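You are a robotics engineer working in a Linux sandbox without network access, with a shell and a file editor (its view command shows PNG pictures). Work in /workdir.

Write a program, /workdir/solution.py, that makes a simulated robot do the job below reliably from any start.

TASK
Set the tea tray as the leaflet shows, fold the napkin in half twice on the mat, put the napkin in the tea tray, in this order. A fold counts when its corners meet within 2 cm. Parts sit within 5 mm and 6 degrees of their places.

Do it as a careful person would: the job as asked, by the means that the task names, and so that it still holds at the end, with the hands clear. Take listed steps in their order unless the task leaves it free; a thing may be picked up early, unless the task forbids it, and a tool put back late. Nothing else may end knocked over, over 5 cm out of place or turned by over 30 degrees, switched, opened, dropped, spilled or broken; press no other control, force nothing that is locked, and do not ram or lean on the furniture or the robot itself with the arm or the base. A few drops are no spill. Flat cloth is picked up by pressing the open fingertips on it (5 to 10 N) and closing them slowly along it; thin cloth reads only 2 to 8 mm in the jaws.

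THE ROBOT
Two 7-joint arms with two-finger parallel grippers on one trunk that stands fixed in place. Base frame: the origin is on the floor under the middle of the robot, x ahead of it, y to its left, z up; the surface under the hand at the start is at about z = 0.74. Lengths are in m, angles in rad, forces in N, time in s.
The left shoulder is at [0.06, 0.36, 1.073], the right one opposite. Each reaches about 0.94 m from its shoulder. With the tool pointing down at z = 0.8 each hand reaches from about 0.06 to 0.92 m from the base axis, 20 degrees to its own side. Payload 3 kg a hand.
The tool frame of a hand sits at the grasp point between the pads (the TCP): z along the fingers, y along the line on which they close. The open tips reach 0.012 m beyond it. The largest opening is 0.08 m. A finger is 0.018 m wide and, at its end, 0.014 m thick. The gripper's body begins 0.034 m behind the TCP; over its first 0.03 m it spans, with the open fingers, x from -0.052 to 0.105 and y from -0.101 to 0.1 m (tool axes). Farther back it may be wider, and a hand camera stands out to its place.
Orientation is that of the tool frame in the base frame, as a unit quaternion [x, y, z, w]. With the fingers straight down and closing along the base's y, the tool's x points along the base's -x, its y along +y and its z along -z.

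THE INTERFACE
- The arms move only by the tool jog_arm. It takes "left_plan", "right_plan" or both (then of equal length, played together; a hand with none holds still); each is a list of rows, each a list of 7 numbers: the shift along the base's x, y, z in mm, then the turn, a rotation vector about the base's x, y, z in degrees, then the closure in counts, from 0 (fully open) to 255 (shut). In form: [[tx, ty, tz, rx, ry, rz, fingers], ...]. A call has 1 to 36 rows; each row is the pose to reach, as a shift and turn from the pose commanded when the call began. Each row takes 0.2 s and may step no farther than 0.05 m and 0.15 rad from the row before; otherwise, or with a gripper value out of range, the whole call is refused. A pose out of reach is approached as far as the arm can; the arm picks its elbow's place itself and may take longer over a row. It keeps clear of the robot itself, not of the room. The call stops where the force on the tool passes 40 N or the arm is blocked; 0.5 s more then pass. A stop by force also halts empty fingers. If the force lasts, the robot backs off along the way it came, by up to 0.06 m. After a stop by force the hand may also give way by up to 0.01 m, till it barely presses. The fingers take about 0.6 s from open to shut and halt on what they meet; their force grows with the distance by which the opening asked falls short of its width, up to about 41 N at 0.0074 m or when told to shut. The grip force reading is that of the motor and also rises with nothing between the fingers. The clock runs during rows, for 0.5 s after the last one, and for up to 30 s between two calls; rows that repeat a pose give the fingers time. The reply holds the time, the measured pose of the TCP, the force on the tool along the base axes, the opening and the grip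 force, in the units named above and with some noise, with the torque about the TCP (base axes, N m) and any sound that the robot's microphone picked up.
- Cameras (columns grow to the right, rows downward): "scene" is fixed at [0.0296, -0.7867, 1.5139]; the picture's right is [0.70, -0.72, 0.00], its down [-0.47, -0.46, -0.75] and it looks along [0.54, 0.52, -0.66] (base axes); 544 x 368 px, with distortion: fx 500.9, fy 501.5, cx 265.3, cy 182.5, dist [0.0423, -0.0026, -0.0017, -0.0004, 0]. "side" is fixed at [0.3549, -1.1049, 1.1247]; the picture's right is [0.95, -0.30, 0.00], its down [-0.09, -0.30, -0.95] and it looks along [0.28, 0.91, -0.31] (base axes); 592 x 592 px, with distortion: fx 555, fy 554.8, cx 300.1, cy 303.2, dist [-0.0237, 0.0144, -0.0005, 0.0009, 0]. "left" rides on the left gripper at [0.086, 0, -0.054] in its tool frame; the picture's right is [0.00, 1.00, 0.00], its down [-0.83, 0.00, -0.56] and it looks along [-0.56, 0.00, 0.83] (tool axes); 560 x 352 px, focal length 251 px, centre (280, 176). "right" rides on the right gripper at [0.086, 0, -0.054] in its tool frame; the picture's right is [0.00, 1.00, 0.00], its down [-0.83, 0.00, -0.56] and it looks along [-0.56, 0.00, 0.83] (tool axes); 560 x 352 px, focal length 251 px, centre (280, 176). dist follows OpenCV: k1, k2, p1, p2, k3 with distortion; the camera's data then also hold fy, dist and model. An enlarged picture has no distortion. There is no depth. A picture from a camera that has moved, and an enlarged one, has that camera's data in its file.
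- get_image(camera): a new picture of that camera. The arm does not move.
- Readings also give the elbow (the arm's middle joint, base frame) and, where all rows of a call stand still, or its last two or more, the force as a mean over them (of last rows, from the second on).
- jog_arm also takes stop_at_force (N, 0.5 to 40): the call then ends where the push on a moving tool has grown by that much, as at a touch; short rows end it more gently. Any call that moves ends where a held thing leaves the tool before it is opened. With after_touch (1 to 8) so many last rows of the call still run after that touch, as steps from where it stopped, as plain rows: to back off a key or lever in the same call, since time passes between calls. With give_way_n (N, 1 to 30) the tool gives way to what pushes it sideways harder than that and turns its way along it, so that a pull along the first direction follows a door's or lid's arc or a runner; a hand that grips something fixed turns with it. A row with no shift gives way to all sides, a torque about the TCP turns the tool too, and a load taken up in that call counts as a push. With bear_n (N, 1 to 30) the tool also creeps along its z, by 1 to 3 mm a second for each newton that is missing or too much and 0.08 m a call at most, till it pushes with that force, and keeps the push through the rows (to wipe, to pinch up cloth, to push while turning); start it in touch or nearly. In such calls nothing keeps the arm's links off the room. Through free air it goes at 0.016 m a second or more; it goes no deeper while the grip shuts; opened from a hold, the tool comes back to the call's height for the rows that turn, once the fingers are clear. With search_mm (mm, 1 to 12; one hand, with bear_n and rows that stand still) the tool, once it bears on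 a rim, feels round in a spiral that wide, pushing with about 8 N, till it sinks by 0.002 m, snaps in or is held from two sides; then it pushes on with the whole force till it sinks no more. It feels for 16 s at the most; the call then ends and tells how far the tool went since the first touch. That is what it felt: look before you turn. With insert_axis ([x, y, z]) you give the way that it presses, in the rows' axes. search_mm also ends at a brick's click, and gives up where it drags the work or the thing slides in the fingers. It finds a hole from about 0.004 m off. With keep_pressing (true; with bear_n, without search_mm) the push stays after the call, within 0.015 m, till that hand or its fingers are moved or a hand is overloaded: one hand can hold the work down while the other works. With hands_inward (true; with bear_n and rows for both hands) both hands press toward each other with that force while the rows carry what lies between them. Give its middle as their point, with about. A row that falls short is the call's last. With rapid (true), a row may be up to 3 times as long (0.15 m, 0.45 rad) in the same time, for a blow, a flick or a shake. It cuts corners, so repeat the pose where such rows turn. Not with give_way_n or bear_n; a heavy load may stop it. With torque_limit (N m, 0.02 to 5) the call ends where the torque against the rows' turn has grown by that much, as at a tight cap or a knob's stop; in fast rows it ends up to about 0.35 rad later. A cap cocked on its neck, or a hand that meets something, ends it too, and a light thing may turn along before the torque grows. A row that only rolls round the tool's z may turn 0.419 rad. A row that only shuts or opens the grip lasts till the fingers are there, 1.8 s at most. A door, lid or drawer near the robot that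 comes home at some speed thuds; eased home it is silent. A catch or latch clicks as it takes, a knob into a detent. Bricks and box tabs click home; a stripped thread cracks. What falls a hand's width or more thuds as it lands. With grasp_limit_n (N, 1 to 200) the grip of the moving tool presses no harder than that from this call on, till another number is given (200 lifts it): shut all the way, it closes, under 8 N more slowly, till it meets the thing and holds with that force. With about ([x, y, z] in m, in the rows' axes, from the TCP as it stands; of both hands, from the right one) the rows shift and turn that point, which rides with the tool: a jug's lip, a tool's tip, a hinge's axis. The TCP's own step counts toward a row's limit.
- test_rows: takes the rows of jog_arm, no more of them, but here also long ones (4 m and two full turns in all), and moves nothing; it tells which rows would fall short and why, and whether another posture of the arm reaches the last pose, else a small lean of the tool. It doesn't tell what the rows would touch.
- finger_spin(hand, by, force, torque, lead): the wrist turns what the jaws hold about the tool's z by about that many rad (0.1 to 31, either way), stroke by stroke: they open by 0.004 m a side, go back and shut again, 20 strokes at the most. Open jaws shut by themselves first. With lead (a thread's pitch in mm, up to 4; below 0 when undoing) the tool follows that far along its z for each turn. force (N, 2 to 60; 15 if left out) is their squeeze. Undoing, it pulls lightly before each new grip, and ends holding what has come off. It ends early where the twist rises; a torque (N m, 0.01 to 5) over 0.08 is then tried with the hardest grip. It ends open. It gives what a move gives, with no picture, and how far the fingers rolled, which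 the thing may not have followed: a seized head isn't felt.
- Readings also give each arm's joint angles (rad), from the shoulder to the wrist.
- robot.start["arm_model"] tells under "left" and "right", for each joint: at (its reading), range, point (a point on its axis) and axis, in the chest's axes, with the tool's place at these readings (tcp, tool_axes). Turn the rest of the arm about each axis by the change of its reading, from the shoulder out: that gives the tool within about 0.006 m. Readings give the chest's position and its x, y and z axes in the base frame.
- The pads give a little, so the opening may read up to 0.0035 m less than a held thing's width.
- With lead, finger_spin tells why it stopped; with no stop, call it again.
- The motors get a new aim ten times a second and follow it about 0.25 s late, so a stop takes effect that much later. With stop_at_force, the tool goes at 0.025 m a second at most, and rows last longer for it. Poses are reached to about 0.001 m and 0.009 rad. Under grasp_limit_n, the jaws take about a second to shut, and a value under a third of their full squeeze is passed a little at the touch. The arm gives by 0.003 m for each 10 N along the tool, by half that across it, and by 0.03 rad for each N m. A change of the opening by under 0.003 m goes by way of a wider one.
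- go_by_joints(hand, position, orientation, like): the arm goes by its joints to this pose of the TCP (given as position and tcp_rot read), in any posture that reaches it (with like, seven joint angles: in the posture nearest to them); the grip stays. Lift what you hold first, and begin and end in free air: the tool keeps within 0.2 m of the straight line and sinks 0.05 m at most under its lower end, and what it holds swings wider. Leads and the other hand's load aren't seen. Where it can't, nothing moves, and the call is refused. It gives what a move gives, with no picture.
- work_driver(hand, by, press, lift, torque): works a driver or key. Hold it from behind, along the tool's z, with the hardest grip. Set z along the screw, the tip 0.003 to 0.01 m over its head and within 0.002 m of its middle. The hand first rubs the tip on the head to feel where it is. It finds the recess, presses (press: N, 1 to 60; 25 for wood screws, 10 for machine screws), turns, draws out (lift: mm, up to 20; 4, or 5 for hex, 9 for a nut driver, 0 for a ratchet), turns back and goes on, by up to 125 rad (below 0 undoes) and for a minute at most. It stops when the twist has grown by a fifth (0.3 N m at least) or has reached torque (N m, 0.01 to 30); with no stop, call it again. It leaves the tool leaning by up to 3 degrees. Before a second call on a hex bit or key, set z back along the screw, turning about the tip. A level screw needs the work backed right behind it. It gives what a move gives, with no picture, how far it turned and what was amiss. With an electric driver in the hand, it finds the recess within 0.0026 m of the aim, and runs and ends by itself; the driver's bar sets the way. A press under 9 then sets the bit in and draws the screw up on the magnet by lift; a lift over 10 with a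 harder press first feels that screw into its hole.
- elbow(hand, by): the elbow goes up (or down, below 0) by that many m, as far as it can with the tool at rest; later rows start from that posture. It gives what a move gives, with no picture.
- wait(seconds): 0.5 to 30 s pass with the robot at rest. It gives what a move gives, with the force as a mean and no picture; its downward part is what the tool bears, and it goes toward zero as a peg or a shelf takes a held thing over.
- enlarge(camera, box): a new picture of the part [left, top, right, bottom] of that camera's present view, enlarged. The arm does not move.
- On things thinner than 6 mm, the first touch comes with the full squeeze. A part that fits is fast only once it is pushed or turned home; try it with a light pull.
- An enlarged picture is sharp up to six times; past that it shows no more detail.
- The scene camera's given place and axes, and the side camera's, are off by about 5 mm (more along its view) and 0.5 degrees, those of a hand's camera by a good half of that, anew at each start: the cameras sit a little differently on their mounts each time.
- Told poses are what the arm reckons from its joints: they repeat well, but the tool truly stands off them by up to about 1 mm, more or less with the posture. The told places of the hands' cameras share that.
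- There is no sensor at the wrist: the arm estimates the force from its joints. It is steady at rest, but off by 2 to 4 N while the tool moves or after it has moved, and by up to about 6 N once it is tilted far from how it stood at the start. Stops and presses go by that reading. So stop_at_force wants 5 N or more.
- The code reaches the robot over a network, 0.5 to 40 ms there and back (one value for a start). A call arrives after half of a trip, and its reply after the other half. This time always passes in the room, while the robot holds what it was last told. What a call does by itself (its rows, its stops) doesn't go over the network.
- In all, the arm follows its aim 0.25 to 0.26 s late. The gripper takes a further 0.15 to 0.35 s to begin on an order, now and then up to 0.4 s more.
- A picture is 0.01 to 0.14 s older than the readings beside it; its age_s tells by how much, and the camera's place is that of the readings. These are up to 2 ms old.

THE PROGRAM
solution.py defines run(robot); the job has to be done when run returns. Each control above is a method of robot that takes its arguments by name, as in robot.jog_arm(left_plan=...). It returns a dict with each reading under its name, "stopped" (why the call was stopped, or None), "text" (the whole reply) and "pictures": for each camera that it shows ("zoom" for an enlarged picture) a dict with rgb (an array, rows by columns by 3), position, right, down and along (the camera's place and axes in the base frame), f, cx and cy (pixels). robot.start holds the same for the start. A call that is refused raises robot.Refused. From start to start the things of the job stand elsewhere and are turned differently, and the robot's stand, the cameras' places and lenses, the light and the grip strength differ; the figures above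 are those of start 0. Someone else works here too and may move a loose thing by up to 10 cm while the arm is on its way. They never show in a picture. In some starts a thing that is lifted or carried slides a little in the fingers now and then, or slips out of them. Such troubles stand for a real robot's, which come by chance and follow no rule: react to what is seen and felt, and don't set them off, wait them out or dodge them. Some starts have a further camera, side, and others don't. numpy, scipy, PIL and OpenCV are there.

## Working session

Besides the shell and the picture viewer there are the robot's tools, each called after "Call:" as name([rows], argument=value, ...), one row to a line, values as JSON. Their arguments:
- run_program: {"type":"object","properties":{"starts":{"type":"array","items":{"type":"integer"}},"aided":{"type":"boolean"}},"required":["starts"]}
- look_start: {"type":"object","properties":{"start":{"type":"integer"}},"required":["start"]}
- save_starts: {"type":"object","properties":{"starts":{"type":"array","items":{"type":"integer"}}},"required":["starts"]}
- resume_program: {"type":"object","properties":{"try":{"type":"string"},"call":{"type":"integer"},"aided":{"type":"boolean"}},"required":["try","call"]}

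Start 0 reads:
time: 0.0
left_position: [0.5172, 0.3144, 1.0761]
left_tcp_rot: [0.0, 1.0, 0.0, 0.0]
left_force: [0.0, 0.0, 0.0]
left_torque: [0.0, 0.0, 0.0]
left_gripper_width: 0.0799
left_finger_force: 0.0
left_joint angles: [0.01, -0.269, 0.084, 2.351, 0.026, 1.058, 0.079]
left_elbow: [0.0561, 0.3528, 1.3991]
right_position: [0.6591, -0.2192, 1.0449]
right_tcp_rot: [0.001, 1.0, 0.0, 0.0]
right_force: [0.0, 0.0, 0.0]
right_torque: [0.0, 0.0, 0.0]
right_gripper_width: 0.0799
right_finger_force: 0.1
right_joint angles: [0.157, 0.225, 0.08, 1.845, -0.021, 1.073, 0.246]
right_elbow: [0.2079, -0.33, 1.363]
chest position: [-0.0002, 0.0, 1.0731]
chest axes: [[1.0, -0.0002, 0.0], [0.0002, 1.0, 0.0], [0.0, 0.0, 1.0]]
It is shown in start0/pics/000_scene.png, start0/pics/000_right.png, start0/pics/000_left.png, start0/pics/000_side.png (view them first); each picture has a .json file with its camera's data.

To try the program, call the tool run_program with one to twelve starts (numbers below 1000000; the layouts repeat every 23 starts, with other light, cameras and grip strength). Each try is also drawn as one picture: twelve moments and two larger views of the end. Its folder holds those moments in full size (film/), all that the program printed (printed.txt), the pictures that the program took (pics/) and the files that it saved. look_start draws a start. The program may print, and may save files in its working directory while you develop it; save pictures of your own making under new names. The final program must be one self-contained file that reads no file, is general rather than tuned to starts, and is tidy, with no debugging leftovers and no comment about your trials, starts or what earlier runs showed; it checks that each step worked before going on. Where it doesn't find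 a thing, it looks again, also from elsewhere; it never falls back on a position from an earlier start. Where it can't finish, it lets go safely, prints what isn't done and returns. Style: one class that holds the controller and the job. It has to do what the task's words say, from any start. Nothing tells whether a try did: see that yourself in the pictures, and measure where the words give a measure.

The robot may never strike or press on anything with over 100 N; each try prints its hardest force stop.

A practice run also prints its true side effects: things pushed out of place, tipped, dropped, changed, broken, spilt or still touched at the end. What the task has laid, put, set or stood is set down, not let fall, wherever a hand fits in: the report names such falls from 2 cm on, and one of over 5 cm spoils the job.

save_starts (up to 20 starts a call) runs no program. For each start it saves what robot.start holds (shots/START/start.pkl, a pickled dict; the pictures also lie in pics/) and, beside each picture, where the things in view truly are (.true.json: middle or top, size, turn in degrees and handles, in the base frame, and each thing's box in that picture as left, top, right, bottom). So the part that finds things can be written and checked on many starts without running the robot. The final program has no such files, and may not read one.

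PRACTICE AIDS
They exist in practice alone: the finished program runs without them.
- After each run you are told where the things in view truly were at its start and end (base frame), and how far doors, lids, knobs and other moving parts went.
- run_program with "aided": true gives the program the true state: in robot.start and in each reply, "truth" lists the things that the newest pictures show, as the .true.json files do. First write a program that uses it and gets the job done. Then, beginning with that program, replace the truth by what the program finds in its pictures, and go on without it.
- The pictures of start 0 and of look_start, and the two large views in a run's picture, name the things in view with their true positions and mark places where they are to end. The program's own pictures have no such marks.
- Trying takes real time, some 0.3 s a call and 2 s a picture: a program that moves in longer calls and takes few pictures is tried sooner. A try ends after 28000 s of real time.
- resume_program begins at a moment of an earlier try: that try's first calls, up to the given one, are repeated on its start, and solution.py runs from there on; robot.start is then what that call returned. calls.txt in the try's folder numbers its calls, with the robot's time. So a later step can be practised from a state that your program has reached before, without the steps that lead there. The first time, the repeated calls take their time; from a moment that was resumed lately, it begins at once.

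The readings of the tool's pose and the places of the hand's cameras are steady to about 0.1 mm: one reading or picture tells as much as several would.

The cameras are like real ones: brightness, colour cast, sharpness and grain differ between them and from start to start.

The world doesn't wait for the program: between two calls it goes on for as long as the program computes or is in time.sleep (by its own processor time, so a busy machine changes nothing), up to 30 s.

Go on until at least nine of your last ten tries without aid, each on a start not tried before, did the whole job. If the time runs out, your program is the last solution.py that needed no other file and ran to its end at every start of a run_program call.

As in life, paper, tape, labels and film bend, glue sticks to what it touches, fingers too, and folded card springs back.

```bash
cd /workdir; ls -laR . | head -50; for f in start0/pics/*.json; do echo $f; cat $f; echo; done; nproc; python3 -V
```

```text
.:
total 16
drwxr-xr-x  4 agent agent 4096 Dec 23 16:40 .
drwxr-xr-x 22 root  root  4096 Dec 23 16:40 ..
drwxr-xr-x  2 agent agent 4096 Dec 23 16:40 pics
drwxr-xr-x  3 agent agent 4096 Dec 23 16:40 start0

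./pics:
total 8
drwxr-xr-x 2 agent agent 4096 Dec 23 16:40 .
drwxr-xr-x 4 agent agent 4096 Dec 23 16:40 ..

./start0:
total 12
drwxr-xr-x 3 agent agent 4096 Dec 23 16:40 .
drwxr-xr-x 4 agent agent 4096 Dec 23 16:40 ..
drwxr-xr-x 2 agent agent 4096 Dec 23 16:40 pics

./start0/pics:
total 1272
drwxr-xr-x 2 agent agent   4096 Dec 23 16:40 .
drwxr-xr-x 3 agent agent   4096 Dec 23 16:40 ..
-rw-r--r-- 1 agent agent    193 Jan  1  1970 000_left.json
-rw-r--r-- 1 agent agent 264426 Jan  1  1970 000_left.png
-rw-r--r-- 1 agent agent    196 Jan  1  1970 000_right.json
-rw-r--r-- 1 agent agent 269682 Jan  1  1970 000_right.png
-rw-r--r-- 1 agent agent    278 Jan  1  1970 000_scene.json
-rw-r--r-- 1 agent agent 290945 Jan  1  1970 000_scene.png
-rw-r--r-- 1 agent agent    276 Jan  1  1970 000_side.json
-rw-r--r-- 1 agent agent 445656 Jan  1  1970 000_side.png
start0/pics/000_left.json
{"position": [0.4313, 0.3137, 1.13], "right": [0.0003, 1.0, 0.0002], "down": [0.8264, -0.0003, 0.5631], "along": [0.5631, 0.0001, -0.8264], "f": 250.6, "cx": 280.0, "cy": 176.0, "age_s": 0.039}
start0/pics/000_right.json
{"position": [0.5719, -0.2193, 1.0981], "right": [0.0019, 1.0, 0.0001], "down": [0.8266, -0.0017, 0.5627], "along": [0.5627, -0.001, -0.8266], "f": 250.6, "cx": 280.0, "cy": 176.0, "age_s": 0.038}
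start0/pics/000_scene.json
{"position": [0.0296, -0.7867, 1.5139], "right": [0.6961, -0.718, 0.0], "down": [-0.4722, -0.4578, -0.7533], "along": [0.5408, 0.5243, -0.6577], "f": 500.9, "cx": 265.3, "cy": 182.5, "fy": 501.5, "dist": [0.0423, -0.0026, -0.0017, -0.0004, 0], "model": "radial", "age_s": 0.052}
start0/pics/000_side.json
{"position": [0.3549, -1.1049, 1.1247], "right": [0.955, -0.2967, 0.0], "down": [-0.0921, -0.2964, -0.9506], "along": [0.282, 0.9078, -0.3104], "f": 555.0, "cx": 300.1, "cy": 303.2, "fy": 554.8, "dist": [-0.0237, 0.0144, -0.0005, 0.0009, 0], "model": "radial", "age_s": 0.043}
2
Python 3.13.15
```

View /workdir/start0/pics/000_scene.png

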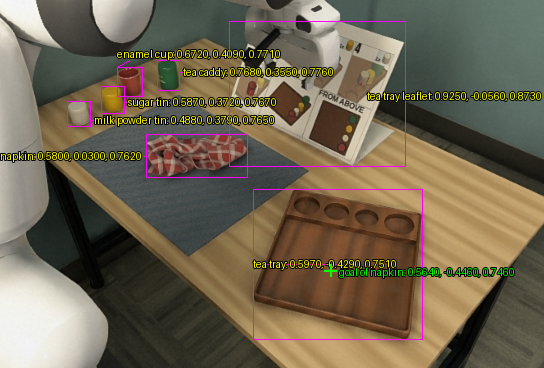

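View /workdir/start0/pics/000_right.png

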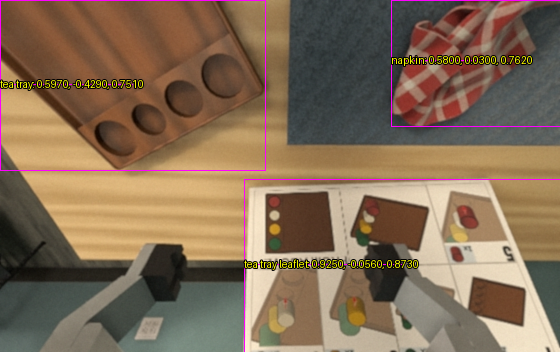

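View /workdir/start0/pics/000_left.png

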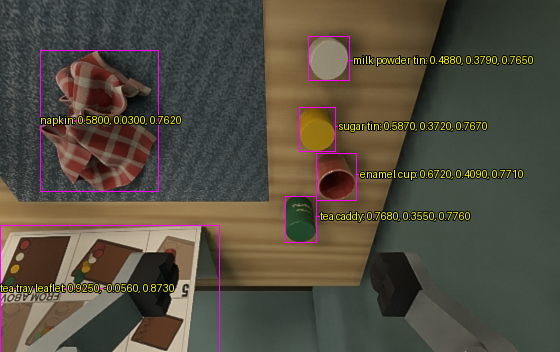

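View /workdir/start0/pics/000_side.png

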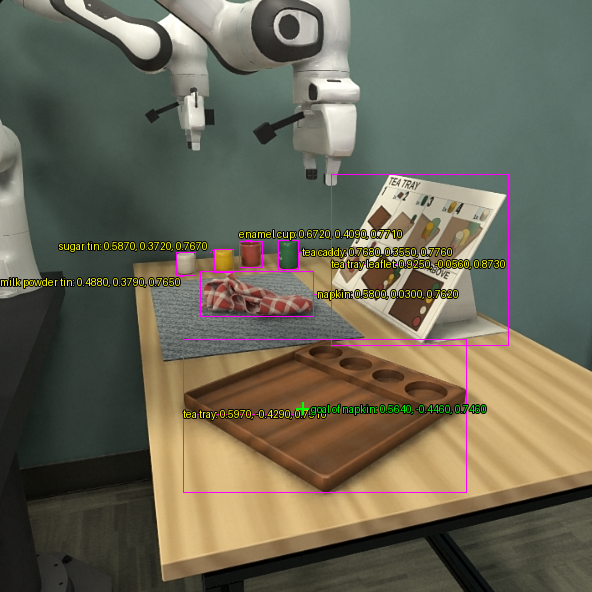

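Call:
save_starts(starts=[0,1,2,3,4,5,6,7,8,9,10,11,12,13,14,15,16,17,18,19])

```text
shots/0: start.pkl, pics/000_scene.true.json, pics/000_right.true.json, pics/000_left.true.json, pics/000_side.true.json
shots/1: start.pkl, pics/000_scene.true.json, pics/000_right.true.json, pics/000_left.true.json, pics/000_side.true.json
shots/2: start.pkl, pics/000_scene.true.json, pics/000_right.true.json, pics/000_left.true.json, pics/000_side.true.json
shots/3: start.pkl, pics/000_scene.true.json, pics/000_right.true.json, pics/000_left.true.json, pics/000_side.true.json
shots/4: start.pkl, pics/000_scene.true.json, pics/000_right.true.json, pics/000_left.true.json, pics/000_side.true.json
shots/5: start.pkl, pics/000_scene.true.json, pics/000_right.true.json, pics/000_left.true.json, pics/000_side.true.json
shots/6: start.pkl, pics/000_scene.true.json, pics/000_right.true.json, pics/000_left.true.json, pics/000_side.true.json
shots/7: start.pkl, pics/000_scene.true.json, pics/000_right.true.json, pics/000_left.true.json, pics/000_side.true.json
shots/8: start.pkl, pics/000_scene.true.json, pics/000_right.true.json, pics/000_left.true.json, pics/000_side.true.json
shots/9: start.pkl, pics/000_scene.true.json, pics/000_right.true.json, pics/000_left.true.json, pics/000_side.true.json
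shots/10: start.pkl, pics/000_scene.true.json, pics/000_right.true.json, pics/000_left.true.json, pics/000_side.true.json
shots/11: start.pkl, pics/000_scene.true.json, pics/000_right.true.json, pics/000_left.true.json, pics/000_side.true.json
shots/12: start.pkl, pics/000_scene.true.json, pics/000_right.true.json, pics/000_left.true.json, pics/000_side.true.json
shots/13: start.pkl, pics/000_scene.true.json, pics/000_right.true.json, pics/000_left.true.json, pics/000_side.true.json
shots/14: start.pkl, pics/000_scene.true.json, pics/000_right.true.json, pics/000_left.true.json, pics/000_side.true.json
shots/15: start.pkl, pics/000_scene.true.json, pics/000_right.true.json, pics/000_left.true.json, pics/000_side.true.json
shots/16: start.pkl, pics/000_scene.true.json, pics/000_right.true.json, pics/000_left.true.json, pics/000_side.true.json
shots/17: start.pkl, pics/000_scene.true.json, pics/000_right.true.json, pics/000_left.true.json, pics/000_side.true.json
shots/18: start.pkl, pics/000_scene.true.json, pics/000_right.true.json, pics/000_left.true.json, pics/000_side.true.json
shots/19: start.pkl, pics/000_scene.true.json, pics/000_right.true.json, pics/000_left.true.json, pics/000_side.true.json
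```

Call:
save_starts(starts=[20,21,22,23,24,25,26,27,28,29,30,31,32,33,34,35,36,37,38,39])

```text
shots/20: start.pkl, pics/000_scene.true.json, pics/000_right.true.json, pics/000_left.true.json, pics/000_side.true.json
shots/21: start.pkl, pics/000_scene.true.json, pics/000_right.true.json, pics/000_left.true.json, pics/000_side.true.json
shots/22: start.pkl, pics/000_scene.true.json, pics/000_right.true.json, pics/000_left.true.json, pics/000_side.true.json
shots/23: start.pkl, pics/000_scene.true.json, pics/000_right.true.json, pics/000_left.true.json, pics/000_side.true.json
shots/24: start.pkl, pics/000_scene.true.json, pics/000_right.true.json, pics/000_left.true.json, pics/000_side.true.json
shots/25: start.pkl, pics/000_scene.true.json, pics/000_right.true.json, pics/000_left.true.json, pics/000_side.true.json
shots/26: start.pkl, pics/000_scene.true.json, pics/000_right.true.json, pics/000_left.true.json, pics/000_side.true.json
shots/27: start.pkl, pics/000_scene.true.json, pics/000_right.true.json, pics/000_left.true.json, pics/000_side.true.json
shots/28: start.pkl, pics/000_scene.true.json, pics/000_right.true.json, pics/000_left.true.json, pics/000_side.true.json
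shots/29: start.pkl, pics/000_scene.true.json, pics/000_right.true.json, pics/000_left.true.json, pics/000_side.true.json
shots/30: start.pkl, pics/000_scene.true.json, pics/000_right.true.json, pics/000_left.true.json, pics/000_side.true.json
shots/31: start.pkl, pics/000_scene.true.json, pics/000_right.true.json, pics/000_left.true.json, pics/000_side.true.json
shots/32: start.pkl, pics/000_scene.true.json, pics/000_right.true.json, pics/000_left.true.json, pics/000_side.true.json
shots/33: start.pkl, pics/000_scene.true.json, pics/000_right.true.json, pics/000_left.true.json, pics/000_side.true.json
shots/34: start.pkl, pics/000_scene.true.json, pics/000_right.true.json, pics/000_left.true.json, pics/000_side.true.json
shots/35: start.pkl, pics/000_scene.true.json, pics/000_right.true.json, pics/000_left.true.json, pics/000_side.true.json
shots/36: start.pkl, pics/000_scene.true.json, pics/000_right.true.json, pics/000_left.true.json, pics/000_side.true.json
shots/37: start.pkl, pics/000_scene.true.json, pics/000_right.true.json, pics/000_left.true.json, pics/000_side.true.json
shots/38: start.pkl, pics/000_scene.true.json, pics/000_right.true.json, pics/000_left.true.json, pics/000_side.true.json
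shots/39: start.pkl, pics/000_scene.true.json, pics/000_right.true.json, pics/000_left.true.json, pics/000_side.true.json
```

```bash
cd /workdir; ls shots/0 shots/0/pics; cat shots/0/pics/000_scene.true.json; echo; python3 -c "
import pickle
d=pickle.load(open('shots/0/start.pkl','rb'))
for k,v in d.items():
    if k=='pictures':
        for c,p in v.items(): print(c,{a:(b if a!='rgb' else b.shape) for a,b in p.items()})
    else: print(k,repr(v))
"; pip list 2>/dev/null; free -g
```

```text
shots/0:
pics
start.pkl

shots/0/pics:
000_left.json
000_left.png
000_left.true.json
000_right.json
000_right.png
000_right.true.json
000_scene.json
000_scene.png
000_scene.true.json
000_side.json
000_side.png
000_side.true.json
{"time_s": 0.0, "things": [{"name": "tea tray", "centre": [0.597, -0.429, 0.751], "size": [0.3, 0.28, 0.022], "yaw": 28.0, "tilt": 0, "foot_top_z": [0.74, 0.762], "box": [253, 189, 422, 339]}, {"name": "tea caddy", "centre": [0.768, 0.355, 0.776], "size": [0.055, 0.055, 0.073], "yaw": -107.0, "tilt": 0, "foot_top_z": [0.74, 0.813], "box": [157, 60, 179, 90]}, {"name": "sugar tin", "centre": [0.587, 0.372, 0.767], "size": [0.051, 0.051, 0.055], "yaw": 173.0, "tilt": 0, "foot_top_z": [0.74, 0.795], "box": [101, 86, 124, 113]}, {"name": "milk powder tin", "centre": [0.488, 0.379, 0.765], "size": [0.047, 0.047, 0.051], "yaw": 177.0, "tilt": 0, "foot_top_z": [0.74, 0.791], "box": [67, 101, 90, 126]}, {"name": "enamel cup", "centre": [0.672, 0.409, 0.771], "size": [0.059, 0.058, 0.062], "yaw": 69.0, "tilt": 0, "foot_top_z": [0.74, 0.802], "box": [117, 67, 142, 96]}, {"name": "napkin", "centre": [0.58, 0.03, 0.762], "corners": [[0.713, -0.008, 0.759], [0.534, 0.124, 0.744], [0.482, 0.066, 0.744], [0.665, -0.058, 0.754]], "top_z": 0.818, "own_corners": [[0.534, 0.124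, 0.744], [0.552, 0.016, 0.744], [0.627, 0.014, 0.773], [0.614, 0.112, 0.747]], "lies_open": 0.24, "box": [146, 134, 247, 177]}, {"name": "mat", "top": [0.57, 0.045, 0.743], "size": [0.5, 0.37], "yaw": -90.0}, {"name": "tea tray", "top": [0.564, -0.446, 0.746], "size": [0.21, 0.266], "yaw": 28.0}, {"name": "tea tray leaflet", "centre": [0.925, -0.056, 0.873], "size": [0.42, 0.193, 0.265], "yaw": -87.0, "tilt": 0, "foot_top_z": [0.74, 1.005], "box": [229, 21, 405, 166]}]}
stopped None
text 'time: 0.0\nleft_position: [0.5172, 0.3144, 1.0761]\nleft_tcp_rot: [0.0, 1.0, 0.0, 0.0]\nleft_force: [0.0, 0.0, 0.0]\nleft_torque: [0.0, 0.0, 0.0]\nleft_gripper_width: 0.0799\nleft_finger_force: 0.0\nleft_joint angles: [0.01, -0.269, 0.084, 2.351, 0.026, 1.058, 0.079]\nleft_elbow: [0.0561, 0.3528, 1.3991]\nright_position: [0.6591, -0.2192, 1.0449]\nright_tcp_rot: [0.001, 1.0, 0.0, 0.0]\nright_force: [0.0, 0.0, 0.0]\nright_torque: [0.0, 0.0, 0.0]\nright_gripper_width: 0.0799\nright_finger_force: 0.1\nright_joint angles: [0.157, 0.225, 0.08, 1.845, -0.021, 1.073, 0.246]\nright_elbow: [0.2079, -0.33, 1.363]\nchest position: [-0.0002, 0.0, 1.0731]\nchest axes: [[1.0, -0.0002, 0.0], [0.0002, 1.0, 0.0], [0.0, 0.0, 1.0]]'
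time 0.0
left_position [0.5172, 0.3144, 1.0761]
left_tcp_rot [0.0, 1.0, 0.0, 0.0]
left_force [0.0, 0.0, 0.0]
left_torque [0.0, 0.0, 0.0]
left_gripper_width 0.0799
left_finger_force 0.0
left_joint angles [0.01, -0.269, 0.084, 2.351, 0.026, 1.058, 0.079]
left_elbow [0.0561, 0.3528, 1.3991]
right_position [0.6591, -0.2192, 1.0449]
right_tcp_rot [0.001, 1.0, 0.0, 0.0]
right_force [0.0, 0.0, 0.0]
right_torque [0.0, 0.0, 0.0]
right_gripper_width 0.0799
right_finger_force 0.1
right_joint angles [0.157, 0.225, 0.08, 1.845, -0.021, 1.073, 0.246]
right_elbow [0.2079, -0.33, 1.363]
chest position [-0.0002, 0.0, 1.0731]
chest axes [[1.0, -0.0002, 0.0], [0.0002, 1.0, 0.0], [0.0, 0.0, 1.0]]
scene {'position': array([ 0.0296, -0.7867,  1.5139]), 'right': array([ 0.6961, -0.718 ,  0.    ]), 'down': array([-0.4722, -0.4578, -0.7533]), 'along': array([ 0.5408,  0.5243, -0.6577]), 'f': 500.9, 'cx': 265.3, 'cy': 182.5, 'fy': 501.5, 'dist': array([ 0.0423, -0.0026, -0.0017, -0.0004,  0.    ]), 'model': 'radial', 'age_s': 0.052, 'rgb': (368, 544, 3)}
right {'position': array([ 0.5719, -0.2193,  1.0981]), 'right': array([1.9e-03, 1.0e+00, 1.0e-04]), 'down': array([ 0.8266, -0.0017,  0.5627]), 'along': array([ 0.5627, -0.001 , -0.8266]), 'f': 250.6, 'cx': 280.0, 'cy': 176.0, 'age_s': 0.038, 'rgb': (352, 560, 3)}
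left {'position': array([0.4313, 0.3137, 1.13  ]), 'right': array([3.e-04, 1.e+00, 2.e-04]), 'down': array([ 8.264e-01, -3.000e-04,  5.631e-01]), 'along': array([ 5.631e-01,  1.000e-04, -8.264e-01]), 'f': 250.6, 'cx': 280.0, 'cy': 176.0, 'age_s': 0.039, 'rgb': (352, 560, 3)}
side {'position': array([ 0.3549, -1.1049,  1.1247]), 'right': array([ 0.955 , -0.2967,  0.    ]), 'down': array([-0.0921, -0.2964, -0.9506]), 'along': array([ 0.282 ,  0.9078, -0.3104]), 'f': 555.0, 'cx': 300.1, 'cy': 303.2, 'fy': 554.8, 'dist': array([-0.0237,  0.0144, -0.0005,  0.0009,  0.    ]), 'model': 'radial', 'age_s': 0.043, 'rgb': (592, 592, 3)}
arm_model {'left': {'at': [0.01012, -0.26808, 0.08412, 2.35026, 0.02566, 1.05837, 0.07871], 'range': [[-2.86234, 2.86234], [-1.72788, 1.72788], [-2.86234, 2.86234], [0.10472, 3.03687], [-2.86234, 2.86234], [-0.57596, 3.12414], [-3.64774, 2.07694]], 'point': [[0.06, 0.36, 0.0], [0.06, 0.36, 0.0], [-0.0237, 0.3609, 0.3047], [0.0555, 0.3531, 0.3265], [0.4293, 0.3215, 0.2102], [0.4293, 0.3215, 0.2102], [0.5171, 0.3146, 0.1033]], 'axis': [[0.0, 0.0, -1.0], [0.0102, 0.9999, 0.0], [0.2649, -0.0027, -0.9643], [0.0911, 0.9956, 0.0223], [-0.869, 0.0686, 0.49], [0.0786, 0.9969, -0.0001], [-0.0004, 0.0002, 1.0]], 'slides': [False, False, False, False, False, False, False], 'tcp': [0.5171, 0.3145, 0.0033], 'tool_axes': [[-1.0, 0.0, -0.0004], [0.0, 1.0, -0.0002], [0.0004, -0.0002, -1.0]]}, 'right': {'at': [0.15656, 0.22515, 0.08046, 1.84464, -0.02077, 1.07268, 0.24644], 'range': [[-2.86234, 2.86234], [-1.72788, 1.72788], [-2.86234, 2.86234], [0.10472, 3.03687], [-2.86234, 2.86234], [-0.57596, 3.12414], [-3.64774, 2.07694]], 'point': [[0.06, -0.36, 0.0], [0.06, -0.36, 0.0], [0.1297, -0.349, 0.308], [0.2078, -0.33, 0.2897], [0.5737, -0.2403, 0.1787], [0.5737, -0.2403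, 0.1787], [0.6591, -0.219, 0.0717]], 'axis': [[0.0, 0.0, 1.0], [-0.1559, 0.9878, 0.0], [0.2204, 0.0348, 0.9748], [-0.2328, 0.9724, 0.0179], [0.8523, 0.2129, -0.4778], [-0.2425, 0.9702, -0.0004], [0.0002, -0.0003, -1.0]], 'slides': [False, False, False, False, False, False, False], 'tcp': [0.6591, -0.219, -0.0283], 'tool_axes': [[-1.0, 0.0014, -0.0002], [0.0014, 1.0, -0.0003], [0.0002, -0.0003, -1.0]]}}
               total        used        free      shared  buff/cache   available
Mem:               3           0           3           0           0           3
Swap:              0           0           0
```

```bash
cd /workdir; mkdir -p dev; cat > dev/mont.py <<'E'
import sys, cv2, numpy as np
def mont(ims, cols, out, scale=1.0, labels=None):
    ims=[cv2.imread(i) if isinstance(i,str) else i for i in ims]
    ims=[cv2.resize(i,None,fx=scale,fy=scale,interpolation=cv2.INTER_AREA if scale<1 else cv2.INTER_CUBIC) for i in ims]
    h=max(i.shape[0] for i in ims); w=max(i.shape[1] for i in ims)
    rows=(len(ims)+cols-1)//cols
    M=np.zeros((rows*h,cols*w,3),np.uint8)
    for k,i in enumerate(ims):
        if i.ndim==2: i=cv2.cvtColor(i,cv2.COLOR_GRAY2BGR)
        r,c=divmod(k,cols); M[r*h:r*h+i.shape[0],c*w:c*w+i.shape[1]]=i
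        if labels: cv2.putText(M,str(labels[k]),(c*w+4,r*h+16),0,0.55,(0,255,255),2)
    cv2.imwrite(out,M)
if __name__=='__main__':
    out,cols,scale=sys.argv[1],int(sys.argv[2]),float(sys.argv[3])
    fs=sys.argv[4:]
    mont(fs,cols,out,scale,[f.split('/')[-1][:-4] for f in fs])
E
python3 -c "
import sys; sys.path.insert(0,'dev')
from mont import *
mont([f'shots/{i}/pics/000_scene.png' for i in range(12)],3,'dev/a.png',1,list(range(12)))
mont([f'shots/{i}/pics/000_scene.png' for i in range(12,24)],3,'dev/b.png',1,list(range(12,24)))
import json
for i in range(40):
    T={}
    for c in ['scene','left','right','side']:
        try:
            for t in json.load(open(f'shots/{i}/pics/000_{c}.true.json'))['things']:
                T[t['name']+('_top' if 'top' in t else '')]=t
        except Exception as e: pass
    if i<25:
      print('---',i)
      for n,t in T.items():
        if n=='napkin': print('  ',n,t['centre'],t['top_z'],t['lies_open'])
        else: print('  ',n,t.get('centre',t.get('top')),t['size'],t['yaw'])
"
```

```text
--- 0
   tea tray [0.597, -0.429, 0.751] [0.3, 0.28, 0.022] 28.0
   tea caddy [0.768, 0.355, 0.776] [0.055, 0.055, 0.073] -107.0
   sugar tin [0.587, 0.372, 0.767] [0.051, 0.051, 0.055] 173.0
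   milk powder tin [0.488, 0.379, 0.765] [0.047, 0.047, 0.051] 177.0
   enamel cup [0.672, 0.409, 0.771] [0.059, 0.058, 0.062] 69.0
   napkin [0.58, 0.03, 0.762] 0.818 0.24
   mat_top [0.57, 0.045, 0.743] [0.5, 0.37] -90.0
   tea tray_top [0.564, -0.446, 0.746] [0.21, 0.266] 28.0
   tea tray leaflet [0.925, -0.056, 0.873] [0.42, 0.193, 0.265] -87.0
--- 1
   tea tray [0.684, 0.454, 0.751] [0.3, 0.28, 0.022] -78.0
   tea caddy [0.867, -0.374, 0.776] [0.055, 0.055, 0.073] -127.0
   sugar tin [0.777, -0.448, 0.767] [0.051, 0.051, 0.055] 17.0
   milk powder tin [0.691, -0.345, 0.765] [0.047, 0.047, 0.051] 46.0
   enamel cup [0.564, -0.432, 0.771] [0.059, 0.058, 0.062] 130.0
   napkin [0.728, -0.033, 0.761] 0.809 0.29
   mat_top [0.73, -0.045, 0.743] [0.5, 0.37] 90.0
   tea tray_top [0.676, 0.492, 0.746] [0.21, 0.266] -78.0
   tea tray leaflet [0.378, 0.017, 0.873] [0.42, 0.193, 0.265] 91.0
--- 2
   tea tray [0.731, 0.409, 0.751] [0.3, 0.28, 0.022] -26.0
   tea caddy [0.552, -0.464, 0.776] [0.055, 0.055, 0.073] 92.0
   sugar tin [0.766, -0.436, 0.767] [0.051, 0.051, 0.055] 144.0
   milk powder tin [0.892, -0.476, 0.765] [0.047, 0.047, 0.051] 69.0
   enamel cup [0.677, -0.463, 0.771] [0.059, 0.058, 0.062] -82.0
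   napkin [0.714, -0.052, 0.762] 0.806 0.28
   mat_top [0.73, -0.095, 0.743] [0.5, 0.37] 90.0
   tea tray_top [0.697, 0.425, 0.746] [0.21, 0.266] -26.0
   tea tray leaflet [0.416, -0.03, 0.873] [0.42, 0.193, 0.265] 91.0
--- 3
   tea tray [0.44, -0.398, 0.751] [0.3, 0.28, 0.022] 165.0
   tea caddy [0.376, 0.415, 0.776] [0.055, 0.055, 0.073] 141.0
   sugar tin [0.282, 0.432, 0.767] [0.051, 0.051, 0.055] -170.0
   milk powder tin [0.479, 0.425, 0.765] [0.047, 0.047, 0.051] -119.0
   enamel cup [0.625, 0.362, 0.771] [0.059, 0.058, 0.062] 33.0
   napkin [0.421, 0.071, 0.76] 0.803 0.24
   tea tray_top [0.477, -0.408, 0.746] [0.21, 0.266] 165.0
   tea tray leaflet [0.74, 0.064, 0.873] [0.42, 0.193, 0.265] -95.0
--- 4
   tea tray [0.698, 0.378, 0.751] [0.3, 0.28, 0.022] 105.0
   tea caddy [0.536, -0.421, 0.776] [0.055, 0.055, 0.073] 146.0
   sugar tin [0.739, -0.474, 0.767] [0.051, 0.051, 0.055] 135.0
   milk powder tin [0.846, -0.482, 0.765] [0.047, 0.047, 0.051] -22.0
   enamel cup [0.644, -0.411, 0.771] [0.059, 0.058, 0.062] -82.0
   napkin [0.751, -0.073, 0.761] 0.804 0.31
   mat_top [0.73, -0.095, 0.743] [0.5, 0.37] 90.0
   tea tray_top [0.708, 0.341, 0.746] [0.21, 0.266] 105.0
   tea tray leaflet [0.385, 0.062, 0.873] [0.42, 0.193, 0.265] 93.0
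--- 5
   tea tray [0.637, 0.391, 0.751] [0.3, 0.28, 0.022] 179.0
   tea caddy [0.519, -0.362, 0.776] [0.055, 0.055, 0.073] -153.0
   sugar tin [0.727, -0.33, 0.767] [0.051, 0.051, 0.055] 19.0
   milk powder tin [0.916, -0.387, 0.765] [0.047, 0.047, 0.051] 103.0
   enamel cup [0.696, -0.436, 0.771] [0.059, 0.058, 0.062] 84.0
   napkin [0.742, -0.022, 0.762] 0.807 0.25
   tea tray_top [0.675, 0.391, 0.746] [0.21, 0.266] 179.0
   tea tray leaflet [0.393, -0.007, 0.873] [0.42, 0.193, 0.265] 98.0
--- 6
   tea tray [0.548, -0.343, 0.751] [0.3, 0.28, 0.022] 167.0
   tea caddy [0.825, 0.315, 0.776] [0.055, 0.055, 0.073] -155.0
   sugar tin [0.588, 0.524, 0.767] [0.051, 0.051, 0.055] 85.0
   milk powder tin [0.702, 0.391, 0.765] [0.047, 0.047, 0.051] -50.0
   enamel cup [0.485, 0.487, 0.771] [0.059, 0.058, 0.062] 0.0
   napkin [0.524, 0.078, 0.761] 0.807 0.3
   mat_top [0.52, 0.095, 0.743] [0.5, 0.37] -90.0
   tea tray_top [0.586, -0.351, 0.746] [0.21, 0.266] 167.0
   tea tray leaflet [0.858, -0.032, 0.873] [0.42, 0.193, 0.265] -93.0
--- 7
   tea tray [0.689, 0.429, 0.751] [0.3, 0.28, 0.022] 73.0
   tea caddy [0.525, -0.356, 0.776] [0.055, 0.055, 0.073] 80.0
   sugar tin [0.776, -0.414, 0.767] [0.051, 0.051, 0.055] 123.0
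   milk powder tin [0.664, -0.382, 0.765] [0.047, 0.047, 0.051] 129.0
   enamel cup [0.896, -0.399, 0.771] [0.059, 0.058, 0.062] 46.0
   napkin [0.772, -0.021, 0.761] 0.806 0.24
   mat_top [0.73, -0.045, 0.743] [0.5, 0.37] 90.0
   tea tray_top [0.678, 0.393, 0.746] [0.21, 0.266] 73.0
   tea tray leaflet [0.388, -0.016, 0.873] [0.42, 0.193, 0.265] 93.0
--- 8
   tea tray [0.728, 0.393, 0.751] [0.3, 0.28, 0.022] -45.0
   tea caddy [0.607, -0.414, 0.776] [0.055, 0.055, 0.073] -32.0
   sugar tin [0.874, -0.491, 0.767] [0.051, 0.051, 0.055] 142.0
   milk powder tin [0.726, -0.421, 0.765] [0.047, 0.047, 0.051] -179.0
   enamel cup [0.675, -0.511, 0.771] [0.059, 0.058, 0.062] -76.0
   napkin [0.714, -0.093, 0.761] 0.811 0.28
   mat_top [0.73, -0.095, 0.743] [0.5, 0.37] 90.0
   tea tray_top [0.701, 0.42, 0.746] [0.21, 0.266] -45.0
   tea tray leaflet [0.388, 0.068, 0.873] [0.42, 0.193, 0.265] 92.0
--- 9
   tea tray [0.512, -0.371, 0.751] [0.3, 0.28, 0.022] -162.0
   tea caddy [0.826, 0.295, 0.776] [0.055, 0.055, 0.073] -46.0
   sugar tin [0.432, 0.463, 0.767] [0.051, 0.051, 0.055] 3.0
   milk powder tin [0.66, 0.414, 0.765] [0.047, 0.047, 0.051] -51.0
   enamel cup [0.539, 0.498, 0.771] [0.059, 0.058, 0.062] 101.0
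   napkin [0.502, 0.113, 0.76] 0.802 0.31
   mat_top [0.52, 0.095, 0.743] [0.5, 0.37] -90.0
   tea tray_top [0.548, -0.36, 0.746] [0.21, 0.266] -162.0
   tea tray leaflet [0.849, -0.033, 0.873] [0.42, 0.193, 0.265] -99.0
--- 10
   tea tray [0.68, -0.398, 0.751] [0.3, 0.28, 0.022] -83.0
   tea caddy [0.859, 0.368, 0.776] [0.055, 0.055, 0.073] 49.0
   sugar tin [0.7, 0.322, 0.767] [0.051, 0.051, 0.055] 26.0
   milk powder tin [0.553, 0.413, 0.765] [0.047, 0.047, 0.051] 97.0
   enamel cup [0.709, 0.435, 0.771] [0.059, 0.058, 0.062] 96.0
   napkin [0.694, 0.019, 0.763] 0.806 0.29
   mat_top [0.67, 0.045, 0.743] [0.5, 0.37] -90.0
   tea tray_top [0.676, -0.36, 0.746] [0.21, 0.266] -83.0
   tea tray leaflet [0.998, -0.202, 0.873] [0.42, 0.193, 0.265] -94.0
--- 11
   tea tray [0.548, -0.404, 0.751] [0.3, 0.28, 0.022] 172.0
   tea caddy [0.77, 0.335, 0.776] [0.055, 0.055, 0.073] -170.0
   sugar tin [0.45, 0.493, 0.767] [0.051, 0.051, 0.055] 98.0
   milk powder tin [0.386, 0.396, 0.765] [0.047, 0.047, 0.051] -17.0
   enamel cup [0.546, 0.462, 0.771] [0.059, 0.058, 0.062] 140.0
   napkin [0.504, 0.121, 0.762] 0.807 0.27
   mat_top [0.52, 0.095, 0.743] [0.5, 0.37] -90.0
   tea tray_top [0.586, -0.41, 0.746] [0.21, 0.266] 172.0
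   tea tray leaflet [0.874, 0.035, 0.873] [0.42, 0.193, 0.265] -88.0
--- 12
   tea tray [0.538, -0.429, 0.751] [0.3, 0.28, 0.022] 173.0
   tea caddy [0.767, 0.29, 0.776] [0.055, 0.055, 0.073] -11.0
   sugar tin [0.332, 0.351, 0.767] [0.051, 0.051, 0.055] 143.0
   milk powder tin [0.381, 0.45, 0.765] [0.047, 0.047, 0.051] 150.0
   enamel cup [0.498, 0.413, 0.771] [0.059, 0.058, 0.062] -53.0
   napkin [0.47, -0.009, 0.762] 0.816 0.28
   mat_top [0.47, 0.045, 0.743] [0.5, 0.37] -90.0
   tea tray_top [0.576, -0.434, 0.746] [0.21, 0.266] 173.0
   tea tray leaflet [0.805, -0.039, 0.873] [0.42, 0.193, 0.265] -92.0
--- 13
   tea tray [0.761, 0.34, 0.751] [0.3, 0.28, 0.022] -158.0
   tea caddy [0.482, -0.402, 0.776] [0.055, 0.055, 0.073] 44.0
   sugar tin [0.798, -0.507, 0.767] [0.051, 0.051, 0.055] 0.0
   milk powder tin [0.89, -0.506, 0.765] [0.047, 0.047, 0.051] 136.0
   enamel cup [0.669, -0.447, 0.771] [0.059, 0.058, 0.062] 129.0
   napkin [0.8, -0.156, 0.761] 0.802 0.29
   mat_top [0.78, -0.145, 0.743] [0.5, 0.37] 90.0
   tea tray_top [0.796, 0.354, 0.746] [0.21, 0.266] -158.0
   tea tray leaflet [0.439, 0.02, 0.873] [0.42, 0.193, 0.265] 88.0
--- 14
   tea tray [0.665, -0.426, 0.751] [0.3, 0.28, 0.022] -84.0
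   tea caddy [0.876, 0.377, 0.776] [0.055, 0.055, 0.073] 84.0
   sugar tin [0.596, 0.391, 0.767] [0.051, 0.051, 0.055] 93.0
   milk powder tin [0.753, 0.454, 0.765] [0.047, 0.047, 0.051] -23.0
   enamel cup [0.506, 0.325, 0.771] [0.059, 0.058, 0.062] 57.0
   napkin [0.659, 0.07, 0.765] 0.807 0.25
   mat_top [0.67, 0.045, 0.743] [0.5, 0.37] -90.0
   tea tray_top [0.661, -0.389, 0.746] [0.21, 0.266] -84.0
   tea tray leaflet [0.998, -0.149, 0.873] [0.42, 0.193, 0.265] -95.0
--- 15
   tea tray [0.613, -0.407, 0.751] [0.3, 0.28, 0.022] 161.0
   tea caddy [0.832, 0.212, 0.776] [0.055, 0.055, 0.073] 48.0
   sugar tin [0.476, 0.47, 0.767] [0.051, 0.051, 0.055] 87.0
   milk powder tin [0.41, 0.349, 0.765] [0.047, 0.047, 0.051] -97.0
   enamel cup [0.493, 0.38, 0.771] [0.059, 0.058, 0.062] -169.0
   napkin [0.537, 0.023, 0.762] 0.806 0.3
   mat_top [0.57, 0.045, 0.743] [0.5, 0.37] -90.0
   tea tray_top [0.649, -0.419, 0.746] [0.21, 0.266] 161.0
   tea tray leaflet [0.912, -0.065, 0.873] [0.42, 0.193, 0.265] -90.0
--- 16
   tea tray [0.69, 0.423, 0.751] [0.3, 0.28, 0.022] -111.0
   tea caddy [0.543, -0.36, 0.776] [0.055, 0.055, 0.073] -133.0
   sugar tin [0.873, -0.379, 0.767] [0.051, 0.051, 0.055] -111.0
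   milk powder tin [0.638, -0.333, 0.765] [0.047, 0.047, 0.051] -53.0
   enamel cup [0.726, -0.443, 0.771] [0.059, 0.058, 0.062] 105.0
   napkin [0.754, -0.08, 0.76] 0.807 0.31
   mat_top [0.73, -0.045, 0.743] [0.5, 0.37] 90.0
   tea tray_top [0.704, 0.458, 0.746] [0.21, 0.266] -111.0
   tea tray leaflet [0.384, 0.138, 0.873] [0.42, 0.193, 0.265] 88.0
--- 17
   tea tray [0.704, 0.314, 0.751] [0.3, 0.28, 0.022] -9.0
   tea caddy [0.462, -0.37, 0.776] [0.055, 0.055, 0.073] 135.0
   sugar tin [0.743, -0.543, 0.767] [0.051, 0.051, 0.055] -50.0
   milk powder tin [0.592, -0.551, 0.765] [0.047, 0.047, 0.051] -152.0
   enamel cup [0.798, -0.448, 0.771] [0.059, 0.058, 0.062] -68.0
   napkin [0.73, -0.151, 0.761] 0.801 0.28
   mat_top [0.73, -0.145, 0.743] [0.5, 0.37] 90.0
   tea tray_top [0.666, 0.32, 0.746] [0.21, 0.266] -9.0
   tea tray leaflet [0.395, -0.072, 0.873] [0.42, 0.193, 0.265] 83.0
--- 18
   tea tray [0.704, 0.414, 0.751] [0.3, 0.28, 0.022] -68.0
   tea caddy [0.657, -0.383, 0.776] [0.055, 0.055, 0.073] -176.0
   sugar tin [0.896, -0.347, 0.767] [0.051, 0.051, 0.055] 7.0
   milk powder tin [0.808, -0.455, 0.765] [0.047, 0.047, 0.051] 79.0
   enamel cup [0.772, -0.339, 0.771] [0.059, 0.058, 0.062] -164.0
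   napkin [0.715, -0.005, 0.76] 0.808 0.24
   mat_top [0.73, -0.045, 0.743] [0.5, 0.37] 90.0
   tea tray_top [0.69, 0.45, 0.746] [0.21, 0.266] -68.0
   tea tray leaflet [0.371, 0.095, 0.873] [0.42, 0.193, 0.265] 90.0
--- 19
   tea tray [0.695, 0.275, 0.751] [0.3, 0.28, 0.022] -62.0
   tea caddy [0.602, -0.6, 0.776] [0.055, 0.055, 0.073] -168.0
   sugar tin [0.632, -0.511, 0.767] [0.051, 0.051, 0.055] -45.0
   milk powder tin [0.77, -0.599, 0.765] [0.047, 0.047, 0.051] -48.0
   enamel cup [0.862, -0.587, 0.771] [0.059, 0.058, 0.062] -15.0
   napkin [0.73, -0.207, 0.76] 0.804 0.3
   mat_top [0.73, -0.195, 0.743] [0.5, 0.37] 90.0
   tea tray_top [0.678, 0.309, 0.746] [0.21, 0.266] -62.0
   tea tray leaflet [0.373, -0.061, 0.873] [0.42, 0.193, 0.265] 89.0
--- 20
   tea tray [0.715, 0.281, 0.751] [0.3, 0.28, 0.022] 28.0
   tea caddy [0.829, -0.496, 0.776] [0.055, 0.055, 0.073] 180.0
   sugar tin [0.895, -0.574, 0.767] [0.051, 0.051, 0.055] -169.0
   milk powder tin [0.754, -0.525, 0.765] [0.047, 0.047, 0.051] 163.0
   enamel cup [0.79, -0.62, 0.771] [0.059, 0.058, 0.062] -112.0
   napkin [0.724, -0.12, 0.761] 0.811 0.3
   mat_top [0.73, -0.195, 0.743] [0.5, 0.37] 90.0
   tea tray_top [0.682, 0.264, 0.746] [0.21, 0.266] 28.0
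   tea tray leaflet [0.366, -0.138, 0.873] [0.42, 0.193, 0.265] 89.0
--- 21
   tea tray [0.687, 0.353, 0.751] [0.3, 0.28, 0.022] 158.0
   tea caddy [0.527, -0.487, 0.776] [0.055, 0.055, 0.073] -28.0
   sugar tin [0.714, -0.503, 0.767] [0.051, 0.051, 0.055] -19.0
   milk powder tin [0.841, -0.55, 0.765] [0.047, 0.047, 0.051] 166.0
   enamel cup [0.719, -0.422, 0.771] [0.059, 0.058, 0.062] -174.0
   napkin [0.751, -0.171, 0.761] 0.799 0.28
   mat_top [0.73, -0.145, 0.743] [0.5, 0.37] 90.0
   tea tray_top [0.722, 0.339, 0.746] [0.21, 0.266] 158.0
   tea tray leaflet [0.421, -0.066, 0.873] [0.42, 0.193, 0.265] 88.0
--- 22
   tea tray [0.756, 0.369, 0.751] [0.3, 0.28, 0.022] -82.0
   tea caddy [0.639, -0.398, 0.776] [0.055, 0.055, 0.073] -167.0
   sugar tin [0.762, -0.396, 0.767] [0.051, 0.051, 0.055] 70.0
   milk powder tin [0.882, -0.438, 0.765] [0.047, 0.047, 0.051] -91.0
   enamel cup [0.681, -0.517, 0.771] [0.059, 0.058, 0.062] 89.0
   napkin [0.735, -0.044, 0.765] 0.821 0.25
   mat_top [0.73, -0.095, 0.743] [0.5, 0.37] 90.0
   tea tray_top [0.75, 0.406, 0.746] [0.21, 0.266] -82.0
   tea tray leaflet [0.39, -0.076, 0.873] [0.42, 0.193, 0.265] 89.0
--- 23
   tea tray [0.597, -0.429, 0.751] [0.3, 0.28, 0.022] 28.0
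   tea caddy [0.768, 0.355, 0.776] [0.055, 0.055, 0.073] -107.0
   sugar tin [0.587, 0.372, 0.767] [0.051, 0.051, 0.055] 173.0
   milk powder tin [0.488, 0.379, 0.765] [0.047, 0.047, 0.051] 177.0
   enamel cup [0.672, 0.409, 0.771] [0.059, 0.058, 0.062] 69.0
   napkin [0.58, 0.03, 0.762] 0.818 0.24
   mat_top [0.57, 0.045, 0.743] [0.5, 0.37] -90.0
   tea tray_top [0.564, -0.446, 0.746] [0.21, 0.266] 28.0
   tea tray leaflet [0.925, -0.056, 0.873] [0.42, 0.193, 0.265] -87.0
--- 24
   tea tray [0.684, 0.455, 0.751] [0.3, 0.28, 0.022] -78.0
   tea caddy [0.867, -0.374, 0.776] [0.055, 0.055, 0.073] -127.0
   sugar tin [0.778, -0.447, 0.767] [0.051, 0.051, 0.055] 17.0
   milk powder tin [0.691, -0.345, 0.765] [0.047, 0.047, 0.051] 46.0
   enamel cup [0.565, -0.432, 0.771] [0.059, 0.058, 0.062] 130.0
   napkin [0.728, -0.033, 0.761] 0.809 0.29
   mat_top [0.73, -0.045, 0.743] [0.5, 0.37] 90.0
   tea tray_top [0.676, 0.492, 0.746] [0.21, 0.266] -78.0
   tea tray leaflet [0.378, 0.017, 0.873] [0.42, 0.193, 0.265] 91.0
```

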